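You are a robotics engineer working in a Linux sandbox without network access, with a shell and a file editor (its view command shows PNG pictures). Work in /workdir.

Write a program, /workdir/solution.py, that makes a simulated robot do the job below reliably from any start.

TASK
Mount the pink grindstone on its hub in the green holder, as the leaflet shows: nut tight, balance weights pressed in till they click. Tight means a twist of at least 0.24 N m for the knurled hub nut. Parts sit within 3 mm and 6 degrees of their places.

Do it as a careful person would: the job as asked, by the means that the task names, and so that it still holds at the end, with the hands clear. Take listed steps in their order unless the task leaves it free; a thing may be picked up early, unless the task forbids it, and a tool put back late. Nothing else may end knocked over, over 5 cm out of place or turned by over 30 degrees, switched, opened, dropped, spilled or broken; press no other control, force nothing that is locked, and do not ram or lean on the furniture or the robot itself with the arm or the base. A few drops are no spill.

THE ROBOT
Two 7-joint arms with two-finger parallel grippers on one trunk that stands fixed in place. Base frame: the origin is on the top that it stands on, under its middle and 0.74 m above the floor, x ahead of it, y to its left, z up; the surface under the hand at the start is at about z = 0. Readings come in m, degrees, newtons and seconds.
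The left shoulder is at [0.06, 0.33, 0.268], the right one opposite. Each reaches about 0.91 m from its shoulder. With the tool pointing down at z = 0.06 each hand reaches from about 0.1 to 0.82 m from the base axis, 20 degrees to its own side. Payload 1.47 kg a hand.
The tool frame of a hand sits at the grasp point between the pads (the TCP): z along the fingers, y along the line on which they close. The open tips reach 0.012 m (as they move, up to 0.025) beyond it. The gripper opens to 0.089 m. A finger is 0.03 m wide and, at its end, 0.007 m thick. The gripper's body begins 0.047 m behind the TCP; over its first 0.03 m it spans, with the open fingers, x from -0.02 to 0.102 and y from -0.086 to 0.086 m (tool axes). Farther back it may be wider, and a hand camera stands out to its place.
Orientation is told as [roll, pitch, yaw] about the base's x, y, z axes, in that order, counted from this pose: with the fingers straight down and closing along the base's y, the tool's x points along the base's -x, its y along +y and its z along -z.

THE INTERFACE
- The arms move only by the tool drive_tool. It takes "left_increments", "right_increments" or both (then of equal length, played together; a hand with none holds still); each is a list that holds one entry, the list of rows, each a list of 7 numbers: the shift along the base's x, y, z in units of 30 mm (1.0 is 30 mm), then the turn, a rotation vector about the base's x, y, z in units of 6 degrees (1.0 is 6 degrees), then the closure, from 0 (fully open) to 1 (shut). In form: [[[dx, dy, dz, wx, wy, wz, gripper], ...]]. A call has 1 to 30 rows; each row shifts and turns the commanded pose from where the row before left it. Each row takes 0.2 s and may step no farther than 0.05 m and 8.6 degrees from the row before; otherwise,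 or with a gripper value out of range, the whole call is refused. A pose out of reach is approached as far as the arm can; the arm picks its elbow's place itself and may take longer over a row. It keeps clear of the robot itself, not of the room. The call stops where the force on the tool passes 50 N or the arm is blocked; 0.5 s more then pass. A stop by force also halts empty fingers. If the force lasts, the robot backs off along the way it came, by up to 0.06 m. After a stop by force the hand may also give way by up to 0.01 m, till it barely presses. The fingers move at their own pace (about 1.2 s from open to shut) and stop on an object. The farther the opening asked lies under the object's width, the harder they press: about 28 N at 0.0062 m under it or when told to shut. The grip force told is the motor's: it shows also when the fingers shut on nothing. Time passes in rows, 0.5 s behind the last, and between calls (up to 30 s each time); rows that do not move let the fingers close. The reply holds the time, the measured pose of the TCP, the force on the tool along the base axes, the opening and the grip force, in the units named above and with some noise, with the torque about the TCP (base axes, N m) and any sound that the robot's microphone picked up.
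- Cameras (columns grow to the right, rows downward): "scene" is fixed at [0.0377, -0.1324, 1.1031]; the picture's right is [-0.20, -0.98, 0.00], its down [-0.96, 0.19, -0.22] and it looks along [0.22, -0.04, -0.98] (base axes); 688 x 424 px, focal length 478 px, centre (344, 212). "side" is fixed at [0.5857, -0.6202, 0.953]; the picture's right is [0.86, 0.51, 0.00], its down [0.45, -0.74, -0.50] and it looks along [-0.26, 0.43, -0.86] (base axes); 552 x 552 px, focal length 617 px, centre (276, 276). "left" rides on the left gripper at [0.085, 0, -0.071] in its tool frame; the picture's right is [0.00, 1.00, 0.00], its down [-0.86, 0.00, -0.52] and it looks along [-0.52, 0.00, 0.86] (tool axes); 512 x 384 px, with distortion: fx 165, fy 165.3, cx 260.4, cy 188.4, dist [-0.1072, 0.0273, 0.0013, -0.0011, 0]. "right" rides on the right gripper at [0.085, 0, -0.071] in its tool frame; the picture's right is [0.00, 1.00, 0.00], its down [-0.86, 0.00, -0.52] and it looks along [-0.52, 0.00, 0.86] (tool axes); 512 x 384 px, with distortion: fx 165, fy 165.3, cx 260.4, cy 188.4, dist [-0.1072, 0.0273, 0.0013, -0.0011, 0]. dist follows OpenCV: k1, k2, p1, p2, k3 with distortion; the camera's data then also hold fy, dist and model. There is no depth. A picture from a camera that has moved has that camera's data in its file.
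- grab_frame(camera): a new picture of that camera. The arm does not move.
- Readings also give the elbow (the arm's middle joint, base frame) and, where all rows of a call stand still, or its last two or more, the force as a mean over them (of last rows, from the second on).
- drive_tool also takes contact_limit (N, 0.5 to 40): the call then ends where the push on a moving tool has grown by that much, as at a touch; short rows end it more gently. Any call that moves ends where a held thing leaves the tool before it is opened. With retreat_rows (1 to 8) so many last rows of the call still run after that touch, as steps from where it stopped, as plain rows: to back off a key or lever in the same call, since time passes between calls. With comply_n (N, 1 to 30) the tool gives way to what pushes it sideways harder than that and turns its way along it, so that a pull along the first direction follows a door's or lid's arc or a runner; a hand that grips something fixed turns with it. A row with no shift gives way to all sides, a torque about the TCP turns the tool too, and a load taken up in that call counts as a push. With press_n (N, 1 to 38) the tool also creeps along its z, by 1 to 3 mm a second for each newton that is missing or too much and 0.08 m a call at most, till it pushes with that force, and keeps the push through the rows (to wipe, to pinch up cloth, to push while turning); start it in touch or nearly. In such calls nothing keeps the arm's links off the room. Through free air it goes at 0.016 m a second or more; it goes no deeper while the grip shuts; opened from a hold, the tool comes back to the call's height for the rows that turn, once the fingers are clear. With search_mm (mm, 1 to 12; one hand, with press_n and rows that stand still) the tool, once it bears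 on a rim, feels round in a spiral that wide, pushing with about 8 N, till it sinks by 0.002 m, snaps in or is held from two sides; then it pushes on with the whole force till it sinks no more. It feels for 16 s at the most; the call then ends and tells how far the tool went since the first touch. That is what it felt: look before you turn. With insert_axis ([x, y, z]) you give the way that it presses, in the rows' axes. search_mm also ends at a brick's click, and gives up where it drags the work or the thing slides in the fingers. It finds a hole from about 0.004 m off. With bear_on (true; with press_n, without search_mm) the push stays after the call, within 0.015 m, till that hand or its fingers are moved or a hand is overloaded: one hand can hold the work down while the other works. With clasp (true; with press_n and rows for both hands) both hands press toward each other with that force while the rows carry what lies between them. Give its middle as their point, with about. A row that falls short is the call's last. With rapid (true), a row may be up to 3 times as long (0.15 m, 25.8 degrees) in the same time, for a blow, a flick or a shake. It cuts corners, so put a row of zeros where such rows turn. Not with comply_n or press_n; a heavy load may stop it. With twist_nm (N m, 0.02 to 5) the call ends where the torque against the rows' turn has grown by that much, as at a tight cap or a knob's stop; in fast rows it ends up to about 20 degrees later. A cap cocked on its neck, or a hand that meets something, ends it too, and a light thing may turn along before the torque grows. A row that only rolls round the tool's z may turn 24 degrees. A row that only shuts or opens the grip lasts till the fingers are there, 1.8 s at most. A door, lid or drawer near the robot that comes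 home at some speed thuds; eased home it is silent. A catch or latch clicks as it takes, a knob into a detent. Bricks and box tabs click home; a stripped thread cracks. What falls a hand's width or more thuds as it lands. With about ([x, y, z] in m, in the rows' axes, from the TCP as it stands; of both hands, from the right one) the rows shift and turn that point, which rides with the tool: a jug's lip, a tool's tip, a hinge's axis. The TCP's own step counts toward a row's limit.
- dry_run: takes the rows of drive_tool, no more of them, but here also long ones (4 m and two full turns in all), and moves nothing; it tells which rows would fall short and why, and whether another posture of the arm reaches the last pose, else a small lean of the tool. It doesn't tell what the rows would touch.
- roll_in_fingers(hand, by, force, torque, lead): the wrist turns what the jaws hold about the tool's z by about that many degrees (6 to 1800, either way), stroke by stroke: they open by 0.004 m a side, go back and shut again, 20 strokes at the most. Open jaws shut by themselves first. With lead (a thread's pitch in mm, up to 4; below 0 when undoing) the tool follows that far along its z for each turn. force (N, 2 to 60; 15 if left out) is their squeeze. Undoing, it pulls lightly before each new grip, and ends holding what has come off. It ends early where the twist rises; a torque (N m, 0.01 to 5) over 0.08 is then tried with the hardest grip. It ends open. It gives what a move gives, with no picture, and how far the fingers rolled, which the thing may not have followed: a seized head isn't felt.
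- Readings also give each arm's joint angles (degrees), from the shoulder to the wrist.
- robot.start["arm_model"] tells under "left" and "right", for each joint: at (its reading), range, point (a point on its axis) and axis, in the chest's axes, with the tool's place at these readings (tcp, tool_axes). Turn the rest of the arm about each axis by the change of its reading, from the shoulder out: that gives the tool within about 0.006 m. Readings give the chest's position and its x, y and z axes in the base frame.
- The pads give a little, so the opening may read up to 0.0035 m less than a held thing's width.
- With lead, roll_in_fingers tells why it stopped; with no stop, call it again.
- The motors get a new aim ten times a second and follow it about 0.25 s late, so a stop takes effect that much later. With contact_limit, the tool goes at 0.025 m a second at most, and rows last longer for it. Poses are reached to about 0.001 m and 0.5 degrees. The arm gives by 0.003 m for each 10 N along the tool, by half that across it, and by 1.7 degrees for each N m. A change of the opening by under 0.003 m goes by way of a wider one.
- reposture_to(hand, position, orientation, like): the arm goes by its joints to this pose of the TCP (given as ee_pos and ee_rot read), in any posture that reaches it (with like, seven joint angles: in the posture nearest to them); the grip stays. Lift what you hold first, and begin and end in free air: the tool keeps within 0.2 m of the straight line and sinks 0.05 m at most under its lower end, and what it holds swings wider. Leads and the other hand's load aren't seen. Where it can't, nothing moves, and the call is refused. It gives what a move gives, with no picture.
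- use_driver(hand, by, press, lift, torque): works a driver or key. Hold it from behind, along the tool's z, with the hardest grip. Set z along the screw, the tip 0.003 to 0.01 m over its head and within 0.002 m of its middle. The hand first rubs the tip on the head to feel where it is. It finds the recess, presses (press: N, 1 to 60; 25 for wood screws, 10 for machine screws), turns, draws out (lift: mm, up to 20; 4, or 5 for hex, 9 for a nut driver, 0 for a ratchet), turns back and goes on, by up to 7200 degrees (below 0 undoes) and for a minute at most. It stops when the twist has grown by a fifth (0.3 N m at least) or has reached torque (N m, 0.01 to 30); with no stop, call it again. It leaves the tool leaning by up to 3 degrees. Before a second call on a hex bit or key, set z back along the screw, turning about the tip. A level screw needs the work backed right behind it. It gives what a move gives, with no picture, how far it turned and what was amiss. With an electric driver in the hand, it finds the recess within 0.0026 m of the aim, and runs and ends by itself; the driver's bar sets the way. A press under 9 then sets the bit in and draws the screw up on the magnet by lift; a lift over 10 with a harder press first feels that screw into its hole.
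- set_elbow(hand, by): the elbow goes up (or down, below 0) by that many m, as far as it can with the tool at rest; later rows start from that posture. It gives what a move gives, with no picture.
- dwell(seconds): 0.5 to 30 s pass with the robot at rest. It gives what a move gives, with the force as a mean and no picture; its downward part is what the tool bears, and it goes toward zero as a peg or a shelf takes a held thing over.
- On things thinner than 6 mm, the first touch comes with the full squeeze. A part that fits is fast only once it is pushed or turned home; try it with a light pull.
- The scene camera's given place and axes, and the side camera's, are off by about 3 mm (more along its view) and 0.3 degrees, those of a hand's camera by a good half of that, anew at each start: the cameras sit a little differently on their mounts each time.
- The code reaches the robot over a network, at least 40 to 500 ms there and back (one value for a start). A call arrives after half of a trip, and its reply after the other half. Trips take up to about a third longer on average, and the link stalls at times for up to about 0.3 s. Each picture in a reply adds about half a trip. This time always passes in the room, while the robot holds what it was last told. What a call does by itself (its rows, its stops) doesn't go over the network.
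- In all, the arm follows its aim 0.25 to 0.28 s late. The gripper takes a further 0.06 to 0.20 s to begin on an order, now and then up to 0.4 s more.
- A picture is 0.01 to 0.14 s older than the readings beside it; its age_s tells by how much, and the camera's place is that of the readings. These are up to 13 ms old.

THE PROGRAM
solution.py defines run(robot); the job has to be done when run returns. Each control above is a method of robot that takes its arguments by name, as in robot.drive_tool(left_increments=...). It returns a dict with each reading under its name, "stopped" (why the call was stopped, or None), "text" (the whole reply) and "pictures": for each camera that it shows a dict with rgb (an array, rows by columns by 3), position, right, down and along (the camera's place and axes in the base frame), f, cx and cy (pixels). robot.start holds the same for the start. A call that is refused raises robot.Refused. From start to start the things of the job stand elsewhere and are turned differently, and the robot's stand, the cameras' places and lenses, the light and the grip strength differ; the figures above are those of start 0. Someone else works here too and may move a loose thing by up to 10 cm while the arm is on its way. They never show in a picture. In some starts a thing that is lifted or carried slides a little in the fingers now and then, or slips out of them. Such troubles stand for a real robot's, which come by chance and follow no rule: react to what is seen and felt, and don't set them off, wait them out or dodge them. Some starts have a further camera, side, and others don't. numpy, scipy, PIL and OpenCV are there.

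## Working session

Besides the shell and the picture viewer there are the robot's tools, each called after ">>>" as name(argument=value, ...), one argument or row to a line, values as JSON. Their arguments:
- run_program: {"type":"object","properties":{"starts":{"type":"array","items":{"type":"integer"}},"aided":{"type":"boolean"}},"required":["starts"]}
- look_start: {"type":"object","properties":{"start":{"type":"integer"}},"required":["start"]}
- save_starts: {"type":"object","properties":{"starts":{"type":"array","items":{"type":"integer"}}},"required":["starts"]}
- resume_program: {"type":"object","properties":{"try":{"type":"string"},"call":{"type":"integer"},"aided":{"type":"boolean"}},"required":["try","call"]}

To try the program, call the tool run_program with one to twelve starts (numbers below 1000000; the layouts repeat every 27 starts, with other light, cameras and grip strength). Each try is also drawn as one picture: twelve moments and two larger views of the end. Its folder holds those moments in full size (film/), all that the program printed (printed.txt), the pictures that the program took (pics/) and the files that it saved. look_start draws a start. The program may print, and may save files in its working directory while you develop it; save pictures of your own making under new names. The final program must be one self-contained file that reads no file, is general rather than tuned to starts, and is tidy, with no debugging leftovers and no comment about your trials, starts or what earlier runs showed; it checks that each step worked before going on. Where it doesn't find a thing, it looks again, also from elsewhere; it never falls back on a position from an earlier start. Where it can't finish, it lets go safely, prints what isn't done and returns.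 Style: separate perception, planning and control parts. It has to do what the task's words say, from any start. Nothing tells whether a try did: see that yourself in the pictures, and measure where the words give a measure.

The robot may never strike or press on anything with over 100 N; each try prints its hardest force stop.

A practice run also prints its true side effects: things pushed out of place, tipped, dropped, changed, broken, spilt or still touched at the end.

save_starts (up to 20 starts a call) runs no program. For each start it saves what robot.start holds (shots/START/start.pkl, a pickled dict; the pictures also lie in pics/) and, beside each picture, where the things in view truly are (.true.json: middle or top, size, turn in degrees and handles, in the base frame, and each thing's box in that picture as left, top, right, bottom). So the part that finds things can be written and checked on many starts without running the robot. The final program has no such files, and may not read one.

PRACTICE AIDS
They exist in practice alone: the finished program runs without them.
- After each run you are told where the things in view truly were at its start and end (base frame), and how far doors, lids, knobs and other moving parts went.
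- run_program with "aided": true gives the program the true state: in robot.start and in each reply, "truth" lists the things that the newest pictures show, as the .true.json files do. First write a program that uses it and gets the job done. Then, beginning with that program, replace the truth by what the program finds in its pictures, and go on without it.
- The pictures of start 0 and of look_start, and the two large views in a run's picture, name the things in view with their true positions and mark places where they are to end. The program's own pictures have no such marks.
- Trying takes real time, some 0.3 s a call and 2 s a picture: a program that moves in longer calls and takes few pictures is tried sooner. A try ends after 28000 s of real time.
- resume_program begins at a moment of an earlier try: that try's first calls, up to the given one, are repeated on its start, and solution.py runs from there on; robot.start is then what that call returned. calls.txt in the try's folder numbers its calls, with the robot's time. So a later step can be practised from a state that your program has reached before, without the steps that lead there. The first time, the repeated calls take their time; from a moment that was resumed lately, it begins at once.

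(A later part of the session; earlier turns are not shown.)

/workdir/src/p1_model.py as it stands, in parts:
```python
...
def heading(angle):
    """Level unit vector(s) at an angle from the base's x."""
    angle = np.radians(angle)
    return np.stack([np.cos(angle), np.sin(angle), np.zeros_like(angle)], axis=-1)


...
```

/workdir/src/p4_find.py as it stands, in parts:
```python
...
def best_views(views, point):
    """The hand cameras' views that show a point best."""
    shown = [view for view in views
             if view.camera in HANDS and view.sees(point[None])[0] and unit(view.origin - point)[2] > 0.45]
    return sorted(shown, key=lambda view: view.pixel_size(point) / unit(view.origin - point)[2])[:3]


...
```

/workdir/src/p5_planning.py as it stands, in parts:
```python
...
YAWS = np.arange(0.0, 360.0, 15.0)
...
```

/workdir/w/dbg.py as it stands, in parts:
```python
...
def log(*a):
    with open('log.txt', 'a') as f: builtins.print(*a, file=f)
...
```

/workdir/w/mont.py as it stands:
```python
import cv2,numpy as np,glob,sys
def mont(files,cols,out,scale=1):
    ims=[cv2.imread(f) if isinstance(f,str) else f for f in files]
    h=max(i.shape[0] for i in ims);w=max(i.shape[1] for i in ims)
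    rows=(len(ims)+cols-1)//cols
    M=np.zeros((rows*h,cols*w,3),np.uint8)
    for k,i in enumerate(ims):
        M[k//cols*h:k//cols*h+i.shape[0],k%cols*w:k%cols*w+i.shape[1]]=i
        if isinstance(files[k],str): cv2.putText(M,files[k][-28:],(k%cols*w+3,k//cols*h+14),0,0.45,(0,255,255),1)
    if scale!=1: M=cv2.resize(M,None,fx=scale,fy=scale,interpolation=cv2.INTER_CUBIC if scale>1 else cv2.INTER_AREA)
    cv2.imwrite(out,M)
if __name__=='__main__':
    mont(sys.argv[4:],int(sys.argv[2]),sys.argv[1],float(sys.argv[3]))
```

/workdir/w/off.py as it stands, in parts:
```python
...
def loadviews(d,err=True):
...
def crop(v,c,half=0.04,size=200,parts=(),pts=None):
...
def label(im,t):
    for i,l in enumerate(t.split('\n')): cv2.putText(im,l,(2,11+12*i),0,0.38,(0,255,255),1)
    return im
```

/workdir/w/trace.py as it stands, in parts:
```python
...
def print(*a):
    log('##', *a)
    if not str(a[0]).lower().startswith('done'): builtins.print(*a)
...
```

>>> run_program(
  starts=[54,55,56,57,58,59,60,61,62,63,64,66],
  aided=true,
)

```text
start 54: the program ran to its end; ended at 943 s after 538 calls; force stops 0; side effects: none; picture: runs/021_start54/film.png
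truly, at the start (base frame, m): wheel hub middle [0.425, -0.079, 0.035], turned 134.0 degrees; blue card blotter middle [0.428, 0.16, 0.021], turned -83.0 degrees; pink grindstone middle [0.395, -0.31, 0.038], turned -81.0 degrees; blue card blotter middle [0.441, 0.065, 0.021], turned -83.0 degrees; outer flange middle [0.225, -0.016, 0.006], turned 105.0 degrees; knurled hub nut middle [0.301, -0.582, 0.01], turned 59.0 degrees; brass balance weight middle [0.17, -0.195, 0.012], turned 155.0 degrees; brass balance weight middle [0.141, -0.408, 0.012], turned 80.0 degrees; brass balance weight middle [0.392, -0.19, 0.012], turned -22.0 degrees; leaflet middle [0.64, -0.178, 0.133], turned -87.0 degrees; blotter board middle [0.434, 0.112, 0.013], turned -83.0 degrees; weight block middle [0.255, -0.41, 0.007], turned -90.0 degrees; wheel rest middle [0.395, -0.31, 0.019], turned -81.0 degrees
truly, at the end (base frame, m): wheel hub middle [0.33, -0.175, 0.066], turned -179.0 degrees; blue card blotter middle [0.33, -0.175, 0.073], turned -51.0 degrees; pink grindstone middle [0.33, -0.175, 0.065], turned -54.0 degrees; blue card blotter middle [0.33, -0.175, 0.056], turned -109.0 degrees; outer flange middle [0.33, -0.175, 0.08], turned 122.0 degrees; knurled hub nut middle [0.33, -0.175, 0.095], turned 115.0 degrees; brass balance weight middle [0.349, -0.164, 0.091], turned 85.0 degrees; brass balance weight middle [0.331, -0.197, 0.091], turned 39.0 degrees; brass balance weight middle [0.311, -0.165, 0.091], turned -168.0 degrees; blotter board middle [0.434, 0.112, 0.013], turned -83.0 degrees
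DROP hub 0.068 0
Setback: the hub slipped out of the left hand.
DROP flange 0.027 0
Setback: the flange slipped out of the left hand.
DROP nut 0.060 0
Setback: the nut slipped out of the right hand.

start 55: the program ran to its end; ended at 1184 s after 666 calls; force stops 0; side effects: none; picture: runs/021_start55/film.png
truly, at the start (base frame, m): wheel hub middle [0.203, 0.4, 0.035], turned -172.0 degrees; blue card blotter middle [0.176, 0.211, 0.021], turned -112.0 degrees; pink grindstone middle [0.233, -0.278, 0.038], turned -113.0 degrees; blue card blotter middle [0.14, 0.122, 0.021], turned -112.0 degrees; outer flange middle [0.304, 0.023, 0.006], turned 25.0 degrees; knurled hub nut middle [0.337, -0.124, 0.01], turned 72.0 degrees; brass balance weight middle [0.139, -0.068, 0.012], turned -166.0 degrees; brass balance weight middle [0.217, 0.049, 0.012], turned 154.0 degrees; brass balance weight middle [0.405, -0.086, 0.012], turned 151.0 degrees; leaflet middle [0.539, -0.077, 0.133], turned -86.0 degrees; wheel rest middle [0.233, -0.278, 0.019], turned -113.0 degrees; blotter board middle [0.158, 0.167, 0.013], turned -112.0 degrees; weight block middle [0.155, -0.31, 0.007], turned -90.0 degrees; black crate middle [0.57, -0.485, 0.052], turned -87.0 degrees
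truly, at the end (base frame, m): wheel hub middle [0.23, -0.075, 0.066], turned 90.0 degrees; blue card blotter middle [0.23, -0.076, 0.073], turned -173.0 degrees; pink grindstone middle [0.231, -0.076, 0.065], turned -91.0 degrees; blue card blotter middle [0.23, -0.075, 0.056], turned -126.0 degrees; outer flange middle [0.231, -0.075, 0.08], turned 15.0 degrees; knurled hub nut middle [0.23, -0.075, 0.095], turned 73.0 degrees; brass balance weight middle [0.236, -0.096, 0.091], turned -74.0 degrees; brass balance weight middle [0.246, -0.06, 0.091], turned 100.0 degrees; brass balance weight middle [0.21, -0.069, 0.091], turned 134.0 degrees; blotter board middle [0.158, 0.167, 0.013], turned -112.0 degrees; weight block middle [0.155, -0.31, 0.007], turned -90.0 degrees; wheel rest middle [0.233, -0.277, 0.019], turned -113.0 degrees
Setback: the stone is not firmly between the hands.
Setback: the stone is not firmly between the hands.
DROP flange 0.053 0
Setback: the flange slipped out of the right hand.
DROP nut 0.030 0
Setback: the nut slipped out of the left hand.
DROP weight 0.052 0
Setback: the weight slipped out of the right hand.
Setback: the weight is no longer where it was seen.
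Setback: the weight first had to be moved to where there is more room.

start 56: the program ran to its end; ended at 929 s after 485 calls; force stops 0; side effects: none; picture: runs/021_start56/film.png
truly, at the start (base frame, m): wheel hub middle [0.421, -0.044, 0.035], turned -145.0 degrees; blue card blotter middle [0.293, 0.267, 0.021], turned -61.0 degrees; pink grindstone middle [0.362, -0.323, 0.038], turned -106.0 degrees; blue card blotter middle [0.339, 0.183, 0.021], turned -61.0 degrees; outer flange middle [0.188, 0.202, 0.006], turned 58.0 degrees; knurled hub nut middle [0.304, 0.074, 0.01], turned 124.0 degrees; brass balance weight middle [0.219, -0.182, 0.012], turned 92.0 degrees; brass balance weight middle [0.31, -0.182, 0.012], turned -170.0 degrees; brass balance weight middle [0.239, -0.095, 0.012], turned 129.0 degrees; wheel rest middle [0.362, -0.323, 0.019], turned -106.0 degrees; leaflet middle [0.634, -0.065, 0.133], turned -84.0 degrees; weight block middle [0.255, -0.31, 0.007], turned -90.0 degrees; blotter board middle [0.316, 0.225, 0.013], turned -61.0 degrees
truly, at the end (base frame, m): wheel hub middle [0.33, -0.075, 0.066], turned -92.0 degrees; blue card blotter middle [0.33, -0.075, 0.073], turned -166.0 degrees; pink grindstone middle [0.33, -0.075, 0.065], turned -103.0 degrees; blue card blotter middle [0.33, -0.075, 0.056], turned -92.0 degrees; outer flange middle [0.33, -0.075, 0.08], turned 39.0 degrees; knurled hub nut middle [0.33, -0.075, 0.095], turned 94.0 degrees; brass balance weight middle [0.338, -0.055, 0.091], turned 118.0 degrees; brass balance weight middle [0.344, -0.092, 0.091], turned -116.0 degrees; brass balance weight middle [0.309, -0.078, 0.091], turned 122.0 degrees; blotter board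 middle [0.316, 0.225, 0.013], turned -61.0 degrees; weight block middle [0.255, -0.31, 0.007], turned -90.0 degrees; wheel rest middle [0.363, -0.322, 0.019], turned -107.0 degrees
DROP blotter 0.032 0
Setback: the blotter slipped out of the right hand.
DROP flange 0.037 0
Setback: the flange slipped out of the right hand.
Setback: the flange slipped out of the right hand.
DROP weight 0.016 0
Setback: the weight slipped out of the left hand.

start 57: the program ran to its end; ended at 5011 s after 727 calls; force stops 0; side effects: none; picture: runs/021_start57/film.png
truly, at the start (base frame, m): wheel hub middle [0.22, 0.332, 0.035], turned 68.0 degrees; blue card blotter middle [0.417, 0.322, 0.021], turned -116.0 degrees; pink grindstone middle [0.352, -0.205, 0.038], turned -122.0 degrees; blue card blotter middle [0.376, 0.235, 0.021], turned -116.0 degrees; outer flange middle [0.329, 0.069, 0.006], turned -167.0 degrees; knurled hub nut middle [0.109, -0.139, 0.01], turned 11.0 degrees; brass balance weight middle [0.243, -0.005, 0.012], turned 71.0 degrees; brass balance weight middle [0.184, -0.115, 0.012], turned 120.0 degrees; brass balance weight middle [0.346, -0.35, 0.012], turned 64.0 degrees; blotter board middle [0.396, 0.278, 0.013], turned -116.0 degrees; wheel rest middle [0.352, -0.205, 0.019], turned -122.0 degrees; leaflet middle [0.596, -0.073, 0.133], turned -92.0 degrees; weight block middle [0.255, -0.31, 0.007], turned -90.0 degrees
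truly, at the end (base frame, m): wheel hub middle [0.33, -0.075, 0.066], turned 89.0 degrees; blue card blotter middle [0.33, -0.075, 0.056], turned -107.0 degrees; pink grindstone middle [0.33, -0.075, 0.065], turned -117.0 degrees; blue card blotter middle [0.331, -0.075, 0.073], turned 171.0 degrees; outer flange middle [0.33, -0.075, 0.08], turned 141.0 degrees; knurled hub nut middle [0.33, -0.076, 0.096], turned -43.0 degrees; brass balance weight middle [0.243, -0.005, 0.012], turned 71.0 degrees; brass balance weight middle [0.184, -0.115, 0.012], turned 120.0 degrees; brass balance weight middle [0.346, -0.35, 0.012], turned 64.0 degrees; weight block middle [0.255, -0.31, 0.007], turned -90.0 degrees; wheel rest middle [0.354, -0.203, 0.019], turned -121.0 degrees; leaflet middle [0.596, -0.073, 0.133], turned -92.0 degrees
DROP hub 0.023 35
Setback: the hub slipped out of the left hand.
DROP blotter 0.041 0
Setback: the blotter slipped out of the right hand.
Setback: the nut is no longer where it was seen.
DROP nut 0.060 0
Setback: the nut slipped out of the left hand.
Stopped: 7 attempts have failed. Not done: nut tight, first weight in, second weight in, third weight in.

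start 58: the program ran to its end; ended at 697 s after 462 calls; force stops 0; side effects: none; picture: runs/021_start58/film.png
truly, at the start (base frame, m): wheel hub middle [0.247, 0.367, 0.035], turned 60.0 degrees; blue card blotter middle [0.408, 0.318, 0.021], turned -87.0 degrees; pink grindstone middle [0.335, -0.221, 0.038], turned -74.0 degrees; blue card blotter middle [0.413, 0.222, 0.021], turned -87.0 degrees; outer flange middle [0.183, 0.08, 0.006], turned 33.0 degrees; knurled hub nut middle [0.315, 0.043, 0.01], turned -157.0 degrees; brass balance weight middle [0.2, -0.411, 0.012], turned 138.0 degrees; brass balance weight middle [0.405, -0.37, 0.012], turned 67.0 degrees; brass balance weight middle [0.105, -0.225, 0.012], turned -14.0 degrees; leaflet middle [0.631, -0.075, 0.133], turned -98.0 degrees; wheel rest middle [0.335, -0.221, 0.019], turned -74.0 degrees; weight block middle [0.255, -0.31, 0.007], turned -90.0 degrees; blotter board middle [0.41, 0.27, 0.013], turned -87.0 degrees
truly, at the end (base frame, m): wheel hub middle [0.33, -0.075, 0.066], turned 0.0 degrees; blue card blotter middle [0.33, -0.075, 0.073], turned -105.0 degrees; pink grindstone middle [0.33, -0.075, 0.065], turned -73.0 degrees; blue card blotter middle [0.33, -0.075, 0.056], turned -148.0 degrees; outer flange middle [0.33, -0.074, 0.08], turned 15.0 degrees; knurled hub nut middle [0.33, -0.074, 0.096], turned 65.0 degrees; brass balance weight middle [0.2, -0.411, 0.012], turned 138.0 degrees; brass balance weight middle [0.405, -0.37, 0.012], turned 67.0 degrees; brass balance weight middle [0.105, -0.225, 0.012], turned -14.0 degrees; weight block middle [0.255, -0.31, 0.007], turned -90.0 degrees; wheel rest middle [0.334, -0.22, 0.019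], turned -74.0 degrees
DROP flange 0.049 0
Setback: the flange slipped out of the right hand.
DROP nut 0.018 -50
Setback: the nut slipped out of the right hand.
Setback: the nut is no longer where it was seen.
Setback: the nut is no longer where it was seen.
Setback: the nut first had to be moved to where there is more room.
Stopped: 7 attempts have failed. Not done: nut on the stud, nut tight, first weight in, second weight in, third weight in.

start 59: the program ran to its end; ended at 1184 s after 574 calls; force stops 0; side effects: none; picture: runs/021_start59/film.png
truly, at the start (base frame, m): wheel hub middle [0.256, -0.047, 0.035], turned -19.0 degrees; blue card blotter middle [0.171, 0.128, 0.021], turned -73.0 degrees; pink grindstone middle [0.563, -0.324, 0.038], turned -17.0 degrees; blue card blotter middle [0.198, 0.036, 0.021], turned -73.0 degrees; outer flange middle [0.122, -0.032, 0.006], turned -5.0 degrees; knurled hub nut middle [0.19, -0.123, 0.01], turned 6.0 degrees; brass balance weight middle [0.494, -0.129, 0.012], turned -71.0 degrees; brass balance weight middle [0.343, -0.047, 0.012], turned -32.0 degrees; brass balance weight middle [0.412, -0.073, 0.012], turned 11.0 degrees; leaflet middle [0.587, 0.044, 0.133], turned -47.0 degrees; weight block middle [0.47, -0.393, 0.007], turned -45.0 degrees; wheel rest middle [0.563, -0.324, 0.019], turned -17.0 degrees; blotter board middle [0.185, 0.082, 0.013], turned -73.0 degrees
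truly, at the end (base frame, m): wheel hub middle [0.357, -0.173, 0.066], turned -47.0 degrees; blue card blotter middle [0.357, -0.174, 0.056], turned -110.0 degrees; pink grindstone middle [0.357, -0.174, 0.065], turned -30.0 degrees; blue card blotter middle [0.357, -0.174, 0.073], turned -92.0 degrees; outer flange middle [0.357, -0.174, 0.08], turned 41.0 degrees; knurled hub nut middle [0.357, -0.173, 0.095], turned 22.0 degrees; brass balance weight middle [0.364, -0.153, 0.091], turned -43.0 degrees; brass balance weight middle [0.335, -0.178, 0.091], turned -63.0 degrees; brass balance weight middle [0.371, -0.19, 0.091], turned -98.0 degrees; blotter board middle [0.185, 0.082, 0.013], turned -73.0 degrees; weight block middle [0.47, -0.393, 0.007], turned -45.0 degrees
Setback: the hub is no longer where it was seen.
DROP flange 0.019 0
Setback: the flange slipped out of the left hand.
DROP nut 0.066 0
Setback: the nut slipped out of the left hand.
DROP weight 0.041 0
Setback: the weight slipped out of the left hand.
Setback: the weight first had to be moved to where there is more room.
Setback: the weight first had to be moved to where there is more room.
Setback: the weight first had to be moved to where there is more room.

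start 60: the program ran to its end; ended at 497 s after 272 calls; force stops 0; side effects: none; picture: runs/021_start60/film.png
truly, at the start (base frame, m): wheel hub middle [0.443, -0.076, 0.035], turned 82.0 degrees; blue card blotter middle [0.289, 0.267, 0.021], turned -123.0 degrees; pink grindstone middle [0.406, -0.228, 0.038], turned -92.0 degrees; blue card blotter middle [0.237, 0.187, 0.021], turned -123.0 degrees; outer flange middle [0.381, 0.051, 0.006], turned 39.0 degrees; knurled hub nut middle [0.221, -0.203, 0.01], turned 10.0 degrees; brass balance weight middle [0.153, -0.167, 0.012], turned 49.0 degrees; brass balance weight middle [0.304, -0.345, 0.012], turned -87.0 degrees; brass balance weight middle [0.191, -0.088, 0.012], turned 72.0 degrees; leaflet middle [0.64, -0.025, 0.133], turned -92.0 degrees; wheel rest middle [0.406, -0.228, 0.019], turned -92.0 degrees; weight block middle [0.255, -0.31, 0.007], turned -90.0 degrees; blotter board middle [0.263, 0.227, 0.013], turned -123.0 degrees
truly, at the end (base frame, m): wheel hub middle [0.33, -0.075, 0.066], turned 90.0 degrees; blue card blotter middle [0.33, -0.075, 0.073], turned -131.0 degrees; pink grindstone middle [0.329, -0.075, 0.065], turned -80.0 degrees; blue card blotter middle [0.33, -0.075, 0.056], turned -150.0 degrees; outer flange middle [0.33, -0.076, 0.08], turned 7.0 degrees; knurled hub nut middle [0.221, -0.203, 0.01], turned 10.0 degrees; brass balance weight middle [0.153, -0.167, 0.012], turned 49.0 degrees; brass balance weight middle [0.304, -0.345, 0.012], turned -87.0 degrees; brass balance weight middle [0.191, -0.088, 0.012], turned 72.0 degrees; weight block middle [0.255, -0.31, 0.007], turned -90.0 degrees; wheel rest middle [0.406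, -0.228, 0.019], turned -91.0 degrees; blotter board middle [0.263, 0.227, 0.013], turned -123.0 degrees
DROP blotter 0.070 0
Setback: the blotter slipped out of the right hand.
DROP flange 0.049 0
Setback: the flange slipped out of the right hand.
Stopped: no hand can take up the nut at [0.107 0.358 0.009]. Not done: nut on the stud, nut tight, first weight in, second weight in, third weight in.

start 61: the program ran to its end; ended at 650 s after 365 calls; force stops 0; side effects: none; picture: runs/021_start61/film.png
truly, at the start (base frame, m): wheel hub middle [0.441, 0.088, 0.035], turned 70.0 degrees; blue card blotter middle [0.477, 0.292, 0.021], turned -125.0 degrees; pink grindstone middle [0.399, -0.308, 0.038], turned -86.0 degrees; blue card blotter middle [0.422, 0.213, 0.021], turned -125.0 degrees; outer flange middle [0.183, 0.081, 0.006], turned 56.0 degrees; knurled hub nut middle [0.461, -0.075, 0.01], turned -66.0 degrees; brass balance weight middle [0.416, -0.028, 0.012], turned 163.0 degrees; brass balance weight middle [0.346, -0.205, 0.012], turned 1.0 degrees; brass balance weight middle [0.425, -0.139, 0.012], turned -45.0 degrees; blotter board middle [0.45, 0.252, 0.013], turned -125.0 degrees; wheel rest middle [0.399, -0.308, 0.019], turned -86.0 degrees; leaflet middle [0.647, -0.057, 0.133], turned -90.0 degrees; weight block middle [0.255, -0.31, 0.007], turned -90.0 degrees
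truly, at the end (base frame, m): wheel hub middle [0.33, -0.075, 0.066], turned -1.0 degrees; blue card blotter middle [0.33, -0.075, 0.073], turned 147.0 degrees; pink grindstone middle [0.33, -0.075, 0.065], turned -80.0 degrees; blue card blotter middle [0.33, -0.075, 0.056], turned 160.0 degrees; outer flange middle [0.33, -0.075, 0.08], turned 41.0 degrees; knurled hub nut middle [0.537, 0.01, 0.015], turned 12.0 degrees; brass balance weight middle [0.416, -0.028, 0.012], turned 163.0 degrees; brass balance weight middle [0.346, -0.205, 0.012], turned 1.0 degrees; brass balance weight middle [0.425, -0.139, 0.012], turned -45.0 degrees; weight block middle [0.255, -0.31, 0.007], turned -90.0 degrees; wheel rest middle [0.4, -0.307, 0.019], turned -86.0 degrees
DROP hub 0.025 50
Setback: the hub slipped out of the left hand.
Setback: the hub is no longer where it was seen.
DROP nut 0.053 -50
Setback: the nut slipped out of the left hand.
Setback: the nut is no longer where it was seen.
Stopped: no hand can take up the nut at [-0.009 -0.316  0.015]. Not done: nut on the stud, nut tight, first weight in, second weight in, third weight in.

start 62: the program ran to its end; ended at 936 s after 518 calls; force stops 0; side effects: none; picture: runs/021_start62/film.png
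truly, at the start (base frame, m): wheel hub middle [0.359, 0.399, 0.035], turned 25.0 degrees; blue card blotter middle [0.262, 0.235, 0.021], turned -108.0 degrees; pink grindstone middle [0.323, -0.284, 0.038], turned -88.0 degrees; blue card blotter middle [0.233, 0.144, 0.021], turned -108.0 degrees; outer flange middle [0.169, 0.038, 0.006], turned 19.0 degrees; knurled hub nut middle [0.182, -0.184, 0.01], turned -146.0 degrees; brass balance weight middle [0.178, -0.117, 0.012], turned 119.0 degrees; brass balance weight middle [0.339, -0.174, 0.012], turned 121.0 degrees; brass balance weight middle [0.43, -0.298, 0.012], turned 166.0 degrees; wheel rest middle [0.323, -0.284, 0.019], turned -88.0 degrees; blotter board middle [0.248, 0.19, 0.013], turned -108.0 degrees; weight block middle [0.255, -0.31, 0.007], turned -90.0 degrees; leaflet middle [0.644, -0.066, 0.133], turned -98.0 degrees
truly, at the end (base frame, m): wheel hub middle [0.33, -0.075, 0.066], turned -92.0 degrees; blue card blotter middle [0.33, -0.075, 0.073], turned -122.0 degrees; pink grindstone middle [0.33, -0.075, 0.065], turned -90.0 degrees; blue card blotter middle [0.331, -0.075, 0.056], turned -137.0 degrees; outer flange middle [0.33, -0.075, 0.08], turned 2.0 degrees; knurled hub nut middle [0.33, -0.075, 0.095], turned -92.0 degrees; brass balance weight middle [0.348, -0.063, 0.091], turned 179.0 degrees; brass balance weight middle [0.33, -0.097, 0.091], turned 124.0 degrees; brass balance weight middle [0.311, -0.064, 0.091], turned -165.0 degrees; blotter board middle [0.248, 0.19, 0.013], turned -108.0 degrees; wheel rest middle [0.324, -0.283, 0.019], turned -88.0 degrees; weight block middle [0.255, -0.31, 0.007], turned -90.0 degrees
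DROP blotter 0.045 0
Setback: the blotter slipped out of the right hand.
DROP nut 0.032 0
Setback: the nut slipped out of the left hand.
Setback: the nut first had to be moved to where there is more room.
Setback: the weight is no longer where it was seen.
DROP weight 0.050 0
Setback: the weight slipped out of the right hand.
Setback: the weight first had to be moved to where there is more room.

start 63: the program ran to its end; ended at 907 s after 520 calls; force stops 0; side effects: none; picture: runs/021_start63/film.png
truly, at the start (base frame, m): wheel hub middle [0.294, -0.062, 0.035], turned -104.0 degrees; blue card blotter middle [0.144, 0.092, 0.021], turned -31.0 degrees; pink grindstone middle [0.525, -0.268, 0.038], turned -62.0 degrees; blue card blotter middle [0.226, 0.042, 0.021], turned -31.0 degrees; outer flange middle [0.207, -0.186, 0.006], turned -121.0 degrees; knurled hub nut middle [0.594, -0.334, 0.01], turned -158.0 degrees; brass balance weight middle [0.285, -0.323, 0.012], turned -103.0 degrees; brass balance weight middle [0.274, -0.23, 0.012], turned -8.0 degrees; brass balance weight middle [0.437, -0.128, 0.012], turned 101.0 degrees; leaflet middle [0.534, 0.056, 0.133], turned -49.0 degrees; wheel rest middle [0.525, -0.268, 0.019], turned -62.0 degrees; weight block middle [0.47, -0.393, 0.007], turned -45.0 degrees; blotter board middle [0.185, 0.067, 0.013], turned -31.0 degrees
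truly, at the end (base frame, m): wheel hub middle [0.357, -0.173, 0.066], turned -46.0 degrees; blue card blotter middle [0.357, -0.173, 0.073], turned -62.0 degrees; pink grindstone middle [0.357, -0.173, 0.065], turned -87.0 degrees; blue card blotter middle [0.357, -0.173, 0.056], turned -89.0 degrees; outer flange middle [0.357, -0.173, 0.08], turned -127.0 degrees; knurled hub nut middle [0.357, -0.173, 0.095], turned -176.0 degrees; brass balance weight middle [0.354, -0.195, 0.091], turned 131.0 degrees; brass balance weight middle [0.377, -0.165, 0.091], turned -54.0 degrees; brass balance weight middle [0.339, -0.16, 0.091], turned -145.0 degrees; blotter board middle [0.185, 0.067, 0.013], turned -31.0 degrees
DROP blotter 0.057 0
Setback: the blotter slipped out of the right hand.
DROP flange 0.042 0
Setback: the flange slipped out of the left hand.
Setback: the flange is no longer where it was seen.
DROP weight 0.067 0
Setback: the weight slipped out of the left hand.

start 64: the program ran to its end; ended at 813 s after 467 calls; force stops 0; side effects: none; picture: runs/021_start64/film.png
truly, at the start (base frame, m): wheel hub middle [0.203, 0.226, 0.035], turned -147.0 degrees; blue card blotter middle [0.433, 0.235, 0.021], turned -104.0 degrees; pink grindstone middle [0.369, -0.309, 0.038], turned -99.0 degrees; blue card blotter middle [0.41, 0.142, 0.021], turned -104.0 degrees; outer flange middle [0.279, 0.067, 0.006], turned -123.0 degrees; knurled hub nut middle [0.13, -0.104, 0.01], turned -11.0 degrees; brass balance weight middle [0.21, -0.262, 0.012], turned 159.0 degrees; brass balance weight middle [0.32, -0.198, 0.012], turned -134.0 degrees; brass balance weight middle [0.179, -0.137, 0.012], turned -69.0 degrees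; leaflet middle [0.634, -0.068, 0.133], turned -94.0 degrees; blotter board middle [0.422, 0.189, 0.013], turned -104.0 degrees; wheel rest middle [0.369, -0.309, 0.019], turned -99.0 degrees; weight block middle [0.255, -0.31, 0.007], turned -90.0 degrees
truly, at the end (base frame, m): wheel hub middle [0.33, -0.075, 0.066], turned 179.0 degrees; blue card blotter middle [0.329, -0.075, 0.073], turned -139.0 degrees; pink grindstone middle [0.33, -0.075, 0.065], turned -93.0 degrees; blue card blotter middle [0.33, -0.075, 0.056], turned -137.0 degrees; outer flange middle [0.33, -0.075, 0.08], turned -155.0 degrees; knurled hub nut middle [0.33, -0.075, 0.095], turned -28.0 degrees; brass balance weight middle [0.321, -0.056, 0.091], turned 168.0 degrees; brass balance weight middle [0.317, -0.093, 0.091], turned -169.0 degrees; brass balance weight middle [0.352, -0.077, 0.091], turned -67.0 degrees; weight block middle [0.255, -0.31, 0.007], turned -90.0 degrees; wheel rest middle [0.37, -0.309, 0.019], turned -99.0 degrees
DROP hub 0.048 0
Setback: the hub slipped out of the right hand.
DROP blotter 0.046 0
Setback: the blotter slipped out of the right hand.
DROP weight 0.037 0
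Setback: the weight slipped out of the left hand.

start 66: the program ran to its end; ended at 716 s after 497 calls; force stops 0; side effects: none; picture: runs/021_start66/film.png
truly, at the start (base frame, m): wheel hub middle [0.067, -0.199, 0.035], turned 93.0 degrees; blue card blotter middle [0.183, 0.001, 0.021], turned -29.0 degrees; pink grindstone middle [0.487, -0.297, 0.038], turned -61.0 degrees; blue card blotter middle [0.267, -0.046, 0.021], turned -29.0 degrees; outer flange middle [0.118, -0.091, 0.006], turned -81.0 degrees; knurled hub nut middle [0.288, -0.336, 0.01], turned -94.0 degrees; brass balance weight middle [0.452, -0.068, 0.012], turned -43.0 degrees; brass balance weight middle [0.483, -0.103, 0.012], turned -165.0 degrees; brass balance weight middle [0.435, -0.519, 0.012], turned 161.0 degrees; leaflet middle [0.518, 0.079, 0.133], turned -41.0 degrees; wheel rest middle [0.487, -0.297, 0.019], turned -61.0 degrees; weight block middle [0.47, -0.392, 0.007], turned -45.0 degrees; blotter board middle [0.225, -0.022, 0.013], turned -29.0 degrees
truly, at the end (base frame, m): wheel hub middle [0.357, -0.173, 0.066], turned 135.0 degrees; blue card blotter middle [0.356, -0.173, 0.073], turned 1.0 degrees; pink grindstone middle [0.357, -0.173, 0.065], turned -67.0 degrees; blue card blotter middle [0.357, -0.173, 0.056], turned -14.0 degrees; outer flange middle [0.356, -0.173, 0.08], turned -61.0 degrees; knurled hub nut middle [0.357, -0.173, 0.096], turned -66.0 degrees; brass balance weight middle [0.452, -0.068, 0.012], turned -43.0 degrees; brass balance weight middle [0.483, -0.103, 0.012], turned -165.0 degrees; brass balance weight middle [0.435, -0.519, 0.012], turned 161.0 degrees; blotter board middle [0.225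, -0.022, 0.013], turned -29.0 degrees; leaflet middle [0.518, 0.079, 0.133], turned -41.0 degrees
DROP hub 0.068 0
Setback: the hub slipped out of the right hand.
DROP flange 0.021 0
Setback: the flange slipped out of the left hand.
DROP nut 0.031 -35
Setback: the nut slipped out of the left hand.
Stopped: 7 attempts have failed. Not done: nut on the stud, nut tight, first weight in, second weight in, third weight in.
```

```bash
cd /workdir; for s in 57 58 66; do echo == $s; sed -n '/DROP nut/,$p' runs/021_start$s/log.txt | grep "FIT.* nut\|rise\|roll_\|##" | grep -v fit_fallen | sed 's/  */ /g' | cut -c1-130 | head -13; done; for s in 60 61; do echo == $s; grep "FIT fit_fallen nut.*s0.[4-9]\|>> note.*nut\|>> search\|##" runs/021_start$s/log.txt | sed 's/  */ /g; s/>> note.*\(nut [^;]*\).*/NOTE \1/' | cut -c1-130 | tail -16; done
```

```text
== 57
## DROP nut 0.060 0
## Setback: the nut slipped out of the left hand.
 FIT confirm nut [182.2 -62.2 0. ] ax [0. 0.] s0.62 ERR [ 0.2 -0.2 -1. ] tilt 180 yaw -123.0
 FIT confirm nut [181.8 -62.1 0. ] ax [0. 0.] s0.62 ERR [-0.2 -0.1 -1. ] tilt 180 yaw -123.0
 FIT check_grip nut [329.9 -75.1 122.7] ax [-0. -0.2] s0.70 ERR [-0.1 -0.1 -0.3] tilt 180 yaw -108.0
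 FIT check_grip nut [329.5 -75.4 115.6] ax [-0.1 -0.2] s0.74 ERR [ 0.4 -0.4 -0.4] tilt 180 yaw -108.0
<< rise 0.0082
<< rise -0.0045
<< rise -0.0045
<< rise -0.0045
 FIT inspect nut [328.2 -76.6 87.4] ax [7.8 4.7] s0.75 ERR [-0.6 0.1 0.3] tilt 180 yaw -106.0
 FIT confirm nut [328.9 -76.5 87.4] ax [8.1 4.2] s0.53 ERR [0.2 0.1 0.3] tilt 180 yaw -106.0
 FIT confirm nut [329. -76.6 87.4] ax [8.7 2.7] s0.49 ERR [ 0.4 -0.2 0.3] tilt 180 yaw -106.0
== 58
## DROP nut 0.018 -50
## Setback: the nut slipped out of the right hand.
 FIT confirm nut [317.8 104.6 14.5] ax [-23.2 -52.4] s0.45 ERR [ 0.1 0.4 -0.5] tilt 91 yaw 153.0
 FIT confirm nut [318.6 104.5 14.5] ax [-24. -52.] s0.35 ERR [ 0.8 0.4 -0.5] tilt 91 yaw 153.0
 FIT confirm nut [318.6 104.5 14.5] ax [-24. -52.] s0.35 ERR [ 0.8 0.4 -0.5] tilt 91 yaw 153.0
## Setback: the nut is no longer where it was seen.
 FIT confirm nut [317.8 104.2 14.5] ax [-22.5 -52.7] s0.46 ERR [ 0.3 -0. -0.5] tilt 91 yaw 153.0
 FIT confirm nut [318.6 104.8 14.5] ax [-22.9 -52.5] s0.38 ERR [ 1. 0.5 -0.5] tilt 91 yaw 153.0
 FIT confirm nut [318.6 104.8 14.5] ax [-22.9 -52.5] s0.38 ERR [ 1. 0.5 -0.5] tilt 91 yaw 153.0
## Setback: the nut is no longer where it was seen.
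 FIT confirm nut [317.6 104.3 14.5] ax [-22.6 -52.7] s0.46 ERR [ 0. 0. -0.5] tilt 91 yaw 153.0
 FIT confirm nut [317.7 103.8 14.5] ax [-24.9 -51.6] s0.43 ERR [-0.2 -0.3 -0.5] tilt 91 yaw 153.0
 FIT check_grip nut [190.9 93.9 122.8] ax [ 0.1 -57.3] s0.67 ERR [-0.1 -1.1 -0.2] tilt 93 yaw 179.0
== 66
## DROP nut 0.031 -35
## Setback: the nut slipped out of the left hand.
 FIT confirm nut [ 227.5 -289.4 0. ] ax [0. 0.] s0.79 ERR [-0.5 0.6 -1. ] tilt 180 yaw -141.0
 FIT confirm nut [ 227.7 -290.1 0. ] ax [0. 0.] s0.44 ERR [-0.3 -0.1 -1. ] tilt 180 yaw -141.0
 FIT check_grip nut [ 357. -173. 122.8] ax [-0. -0.1] s0.57 ERR [-0. -0.1 -1.2] tilt 180 yaw -127.0
 FIT check_grip nut [ 357. -173. 115.3] ax [-0. -0.1] s0.59 ERR [-0. -0.1 -0.7] tilt 180 yaw -126.0
<< rise 0.0095
<< rise -0.0046
<< rise -0.0046
<< rise -0.0046
 FIT inspect nut [ 356.3 -169.9 90.7] ax [ 8.9 -10.4] s0.62 ERR [0.7 1.5 3.4] tilt 180 yaw -129.0
 FIT confirm nut [ 357.8 -172.9 90.7] ax [ 6.9 -11.8] s0.55 ERR [ 1.9 -1.7 3.4] tilt 180 yaw -129.0
 FIT confirm nut [ 359.8 -175.5 90.7] ax [ 7.7 -11.3] s0.53 ERR [ 4. -4.3 3.4] tilt 180 yaw -129.0
== 60
 FIT fit_fallen nut [ 50. 263.6 14.5] ax [27. 50.5] s0.54 ERR [-166.8 474.6 4.5] tilt 0 yaw 10.0
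NOTE nut [ 221.2 -203.4 0. ] ax [0. 0.]
## Done: hub into the holder.
## DROP blotter 0.070 0
## Setback: the blotter slipped out of the right hand.
>> search_near [[0.2887 0.2674 0.124 ]]
NOTE nut [106.7 358.3 0. ] ax [0. 0.]]]
## Done: first blotter on.
## Done: stone on.
## Done: second blotter on.
## DROP flange 0.049 0
## Setback: the flange slipped out of the right hand.
>> search_near [[0.3799 0.0512 0.1291]]
## Done: outer flange on.
## Stopped: no hand can take up the nut at [0.107 0.358 0.009]. Not done: nut on the stud, nut tight, first weight in, second weig
== 61
## Done: hub into the holder.
## Done: first blotter on.
## Done: stone on.
## Done: second blotter on.
## Done: outer flange on.
## DROP nut 0.053 -50
## Setback: the nut slipped out of the left hand.
>> search_near [[ 0.4942 -0.074 0.1327]]
>> search_bench []
NOTE nut [ -32.1 -326.8 0. ] ax [0. 0.]
>> search_near [[-0.0321 -0.3268 0.009 ]]
 FIT fit_fallen nut [ -9.8 -307.5 14.5] ax [ 6.4 -56.9] s0.55 ERR [-545.8 -326.4 -0.5] tilt 91 yaw 12.0
 FIT fit_fallen nut [ -6.6 -325. 14.5] ax [ 6.8 -56.9] s0.51 ERR [-542.5 -344. -0.5] tilt 91 yaw 12.0
NOTE nut [ -9.8 -307.5 14.5] ax [ 6.4 -56.9]]]
## Setback: the nut is no longer where it was seen.
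## Stopped: no hand can take up the nut at [-0.009 -0.316 0.015]. Not done: nut on the stud, nut tight, first weight in, second we
```

```bash
cd /workdir/w; cat > cf.py <<'EOF'
import glob,re,collections,numpy as np
D=collections.defaultdict(list)
for f in glob.glob('/workdir/runs/0[12][1789]_*/log.txt'):
    for l in open(f):
        m=re.search(r'FIT confirm (\w+) .* s([\d.]+) (?:ERR \[(.*?)\] tilt (\d+))?',l)
        if m:
            e=np.linalg.norm([float(x) for x in m[3].split()]) if m[3] else 99
            D[m[1],'gone' if e>8 else 'up' if int(m[4])<10 else 'top'].append(float(m[2]))
for k in sorted(D): print(k,len(D[k]),sorted(set(D[k]))[-8:] if k[1]=='gone' else sorted(set(D[k]))[:8])
EOF
python3 cf.py; cat > ln.py <<'EOF'
from off import *
ims=[]
for run,pts,tag in ((60,[(.1067,.3583,.009),(.05,.2636,.0145)],'search_near'),(61,[(.537,.01,.015),(-.01,-.316,.015)],'search_')):
    V,E=loadviews(f'/workdir/runs/021_start{run}')
    for p in pts:
        p=np.array(p);W=best_views([v for v in V if tag in v.tag],p)
        ims+=[label(crop(v,p,0.06,240,pts=p[None]+0.0145*heading(YAWS)),f'{run} {v.id}') for v in (W*3)[:3]]
cv2.imwrite('o.png',np.vstack([np.hstack(ims[:6]),np.hstack(ims[6:])]))
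EOF
python3 ln.py
```

```text
('blotter', 'gone') 3 [0.31, 0.59]
('blotter', 'top') 19 [0.45, 0.68, 0.7, 0.76, 0.79, 0.84, 0.86, 0.87]
('blotter', 'up') 169 [0.81, 0.82, 0.83, 0.84, 0.85, 0.86, 0.87, 0.88]
('flange', 'gone') 10 [0.06, 0.1, 0.11, 0.13]
('flange', 'up') 100 [0.44, 0.53, 0.58, 0.59, 0.6, 0.61, 0.62, 0.63]
('hub', 'gone') 11 [0.05, 0.06, 0.07, 0.1, 0.16]
('hub', 'top') 6 [0.4, 0.42, 0.46, 0.47, 0.48, 0.49]
('hub', 'up') 109 [0.4, 0.41, 0.42, 0.43, 0.44, 0.45, 0.46, 0.47]
('nut', 'gone') 3 [0.05, 0.18]
('nut', 'top') 40 [0.35, 0.38, 0.43, 0.44, 0.45, 0.46, 0.48, 0.49]
('nut', 'up') 84 [0.44, 0.45, 0.46, 0.47, 0.48, 0.49, 0.5, 0.52]
('stone', 'gone') 2 [0.11]
('stone', 'top') 5 [0.67, 0.68, 0.7]
('stone', 'up') 86 [0.66, 0.67, 0.68, 0.69, 0.7, 0.71, 0.72, 0.73]
('weight', 'gone') 12 [0.0, 0.07, 0.08, 0.11, 0.13]
('weight', 'top') 59 [0.56, 0.59, 0.6, 0.61, 0.62, 0.64, 0.65, 0.66]
('weight', 'up') 209 [0.0, 0.68, 0.69, 0.7, 0.71, 0.72, 0.73, 0.74]Traceback (most recent call last):
  File "/workdir/w/ln.py", line 8, in <module>
    cv2.imwrite('o.png',np.vstack([np.hstack(ims[:6]),np.hstack(ims[6:])]))
                        ~~~~~~~~~^^^^^^^^^^^^^^^^^^^^^^^^^^^^^^^^^^^^^^^^^
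    return _nx.concatenate(arrs, 0, dtype=dtype, casting=casting)
           ~~~~~~~~~~~~~~~^^^^^^^^^^^^^^^^^^^^^^^^^^^^^^^^^^^^^^^
ValueError: all the input array dimensions except for the concatenation axis must match exactly, but along dimension 1, the array at index 0 has size 1440 and the array at index 1 has size 720
```

View /workdir/w/o.png

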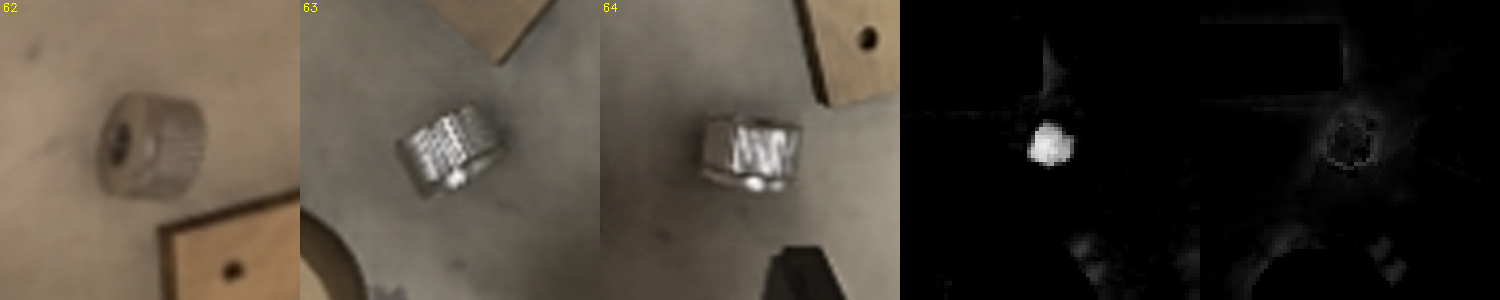

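```bash
cd /workdir/w; grep -H "FIT confirm weight.* s0.00\|FIT confirm blotter.* s0.\(31\|59\|45\)" ../runs/0[12][1789]_*/log.txt | sed 's/  */ /g' | cut -c8-170; sed -i 's/W=best_views(\[v for v in V if tag in v.tag\],p)/W=best_views([v for v in V if tag in v.tag],p) or best_views(V[:17],p)/' ln.py; python3 ln.py
```

```text
/017_start0/log.txt: FIT confirm weight [ 140.9 -406.9 -0. ] ax [0. 0.] s0.00 ERR [-29.1 -77.9 5.5] tilt 90 yaw 160.0
/017_start0/log.txt: FIT confirm weight [ 140.9 -406.9 -0. ] ax [0. 0.] s0.00 ERR [-29.1 -77.9 5.5] tilt 90 yaw 160.0
/017_start10/log.txt: FIT confirm blotter [331.9 -70. 59.4] ax [ 15.3 -14.4] s0.59 ERR [ -0.8 6.7 -17.6] tilt 44 yaw 168.0
/017_start10/log.txt: FIT confirm blotter [331.6 -69.8 59.4] ax [21. 0.6] s0.31 ERR [ -1. 7.2 -17.6] tilt 44 yaw 168.0
/017_start10/log.txt: FIT confirm blotter [331.6 -69.8 59.4] ax [21. 0.6] s0.31 ERR [ -1. 7.2 -17.6] tilt 44 yaw 168.0
/017_start10/log.txt: FIT confirm blotter [331.7 -70.2 74.4] ax [ 1.8 -5.5] s0.45 ERR [-1.3 6.7 -2.6] tilt 43 yaw 169.0
/017_start13/log.txt: FIT confirm weight [ 206.1 -311. 0. ] ax [0. 0.] s0.00 ERR [ 0.1 0. -0.5] tilt 0 yaw -134.0
/017_start13/log.txt: FIT confirm weight [ 206.1 -311. 0. ] ax [0. 0.] s0.00 ERR [ 0.1 0. -0.5] tilt 0 yaw -134.0
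/017_start13/log.txt: FIT confirm weight [ 206. -310.8 0. ] ax [0. 0.] s0.00 ERR [-0. 0.2 -0.5] tilt 0 yaw -134.0
/017_start13/log.txt: FIT confirm weight [ 206. -310.8 0. ] ax [0. 0.] s0.00 ERR [-0. 0.2 -0.5] tilt 0 yaw -134.0
/017_start13/log.txt: FIT confirm weight [ 205.9 -311. -0. ] ax [0. 0.] s0.00 ERR [-0.1 0. -0.5] tilt 0 yaw -134.0
/017_start13/log.txt: FIT confirm weight [ 205.9 -311. -0. ] ax [0. 0.] s0.00 ERR [-0.1 0. -0.5] tilt 0 yaw -134.0
/017_start13/log.txt: FIT confirm weight [ 205.9 -311.3 -0. ] ax [0. 0.] s0.00 ERR [-0.1 -0.3 -0.5] tilt 0 yaw -134.0
/017_start13/log.txt: FIT confirm weight [ 205.9 -311.3 -0. ] ax [0. 0.] s0.00 ERR [-0.1 -0.3 -0.5] tilt 0 yaw -134.0
/017_start13/log.txt: FIT confirm weight [ 205.9 -310.7 0. ] ax [0. 0.] s0.00 ERR [-0.1 0.3 -0.5] tilt 0 yaw -134.0
/017_start13/log.txt: FIT confirm weight [ 205.9 -310.7 0. ] ax [0. 0.] s0.00 ERR [-0.1 0.3 -0.5] tilt 0 yaw -134.0
/017_start13/log.txt: FIT confirm weight [ 206.1 -310.6 0. ] ax [0. 0.] s0.00 ERR [ 0.1 0.4 -0.5] tilt 0 yaw -134.0
/017_start13/log.txt: FIT confirm weight [ 206.1 -310.6 0. ] ax [0. 0.] s0.00 ERR [ 0.1 0.4 -0.5] tilt 0 yaw -134.0Traceback (most recent call last):
  File "/workdir/w/ln.py", line 8, in <module>
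    cv2.imwrite('o.png',np.vstack([np.hstack(ims[:6]),np.hstack(ims[6:])]))
                        ~~~~~~~~~^^^^^^^^^^^^^^^^^^^^^^^^^^^^^^^^^^^^^^^^^
    return _nx.concatenate(arrs, 0, dtype=dtype, casting=casting)
           ~~~~~~~~~~~~~~~^^^^^^^^^^^^^^^^^^^^^^^^^^^^^^^^^^^^^^^
ValueError: all the input array dimensions except for the concatenation axis must match exactly, but along dimension 1, the array at index 0 has size 1440 and the array at index 1 has size 720
```

View /workdir/w/o.png

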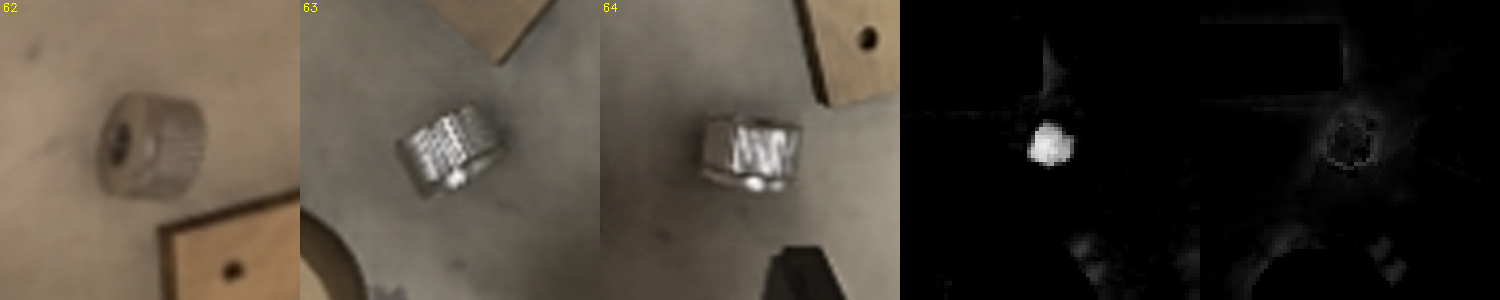

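```bash
cd /workdir/w; sed -i 's/or best_views(V\[:17\],p)/or sorted([v for v in V if tag in v.tag and v.camera in HANDS],key=lambda v:v.pixel_size(p))/' ln.py; python3 ln.py && echo ok
```

```text
ok
```

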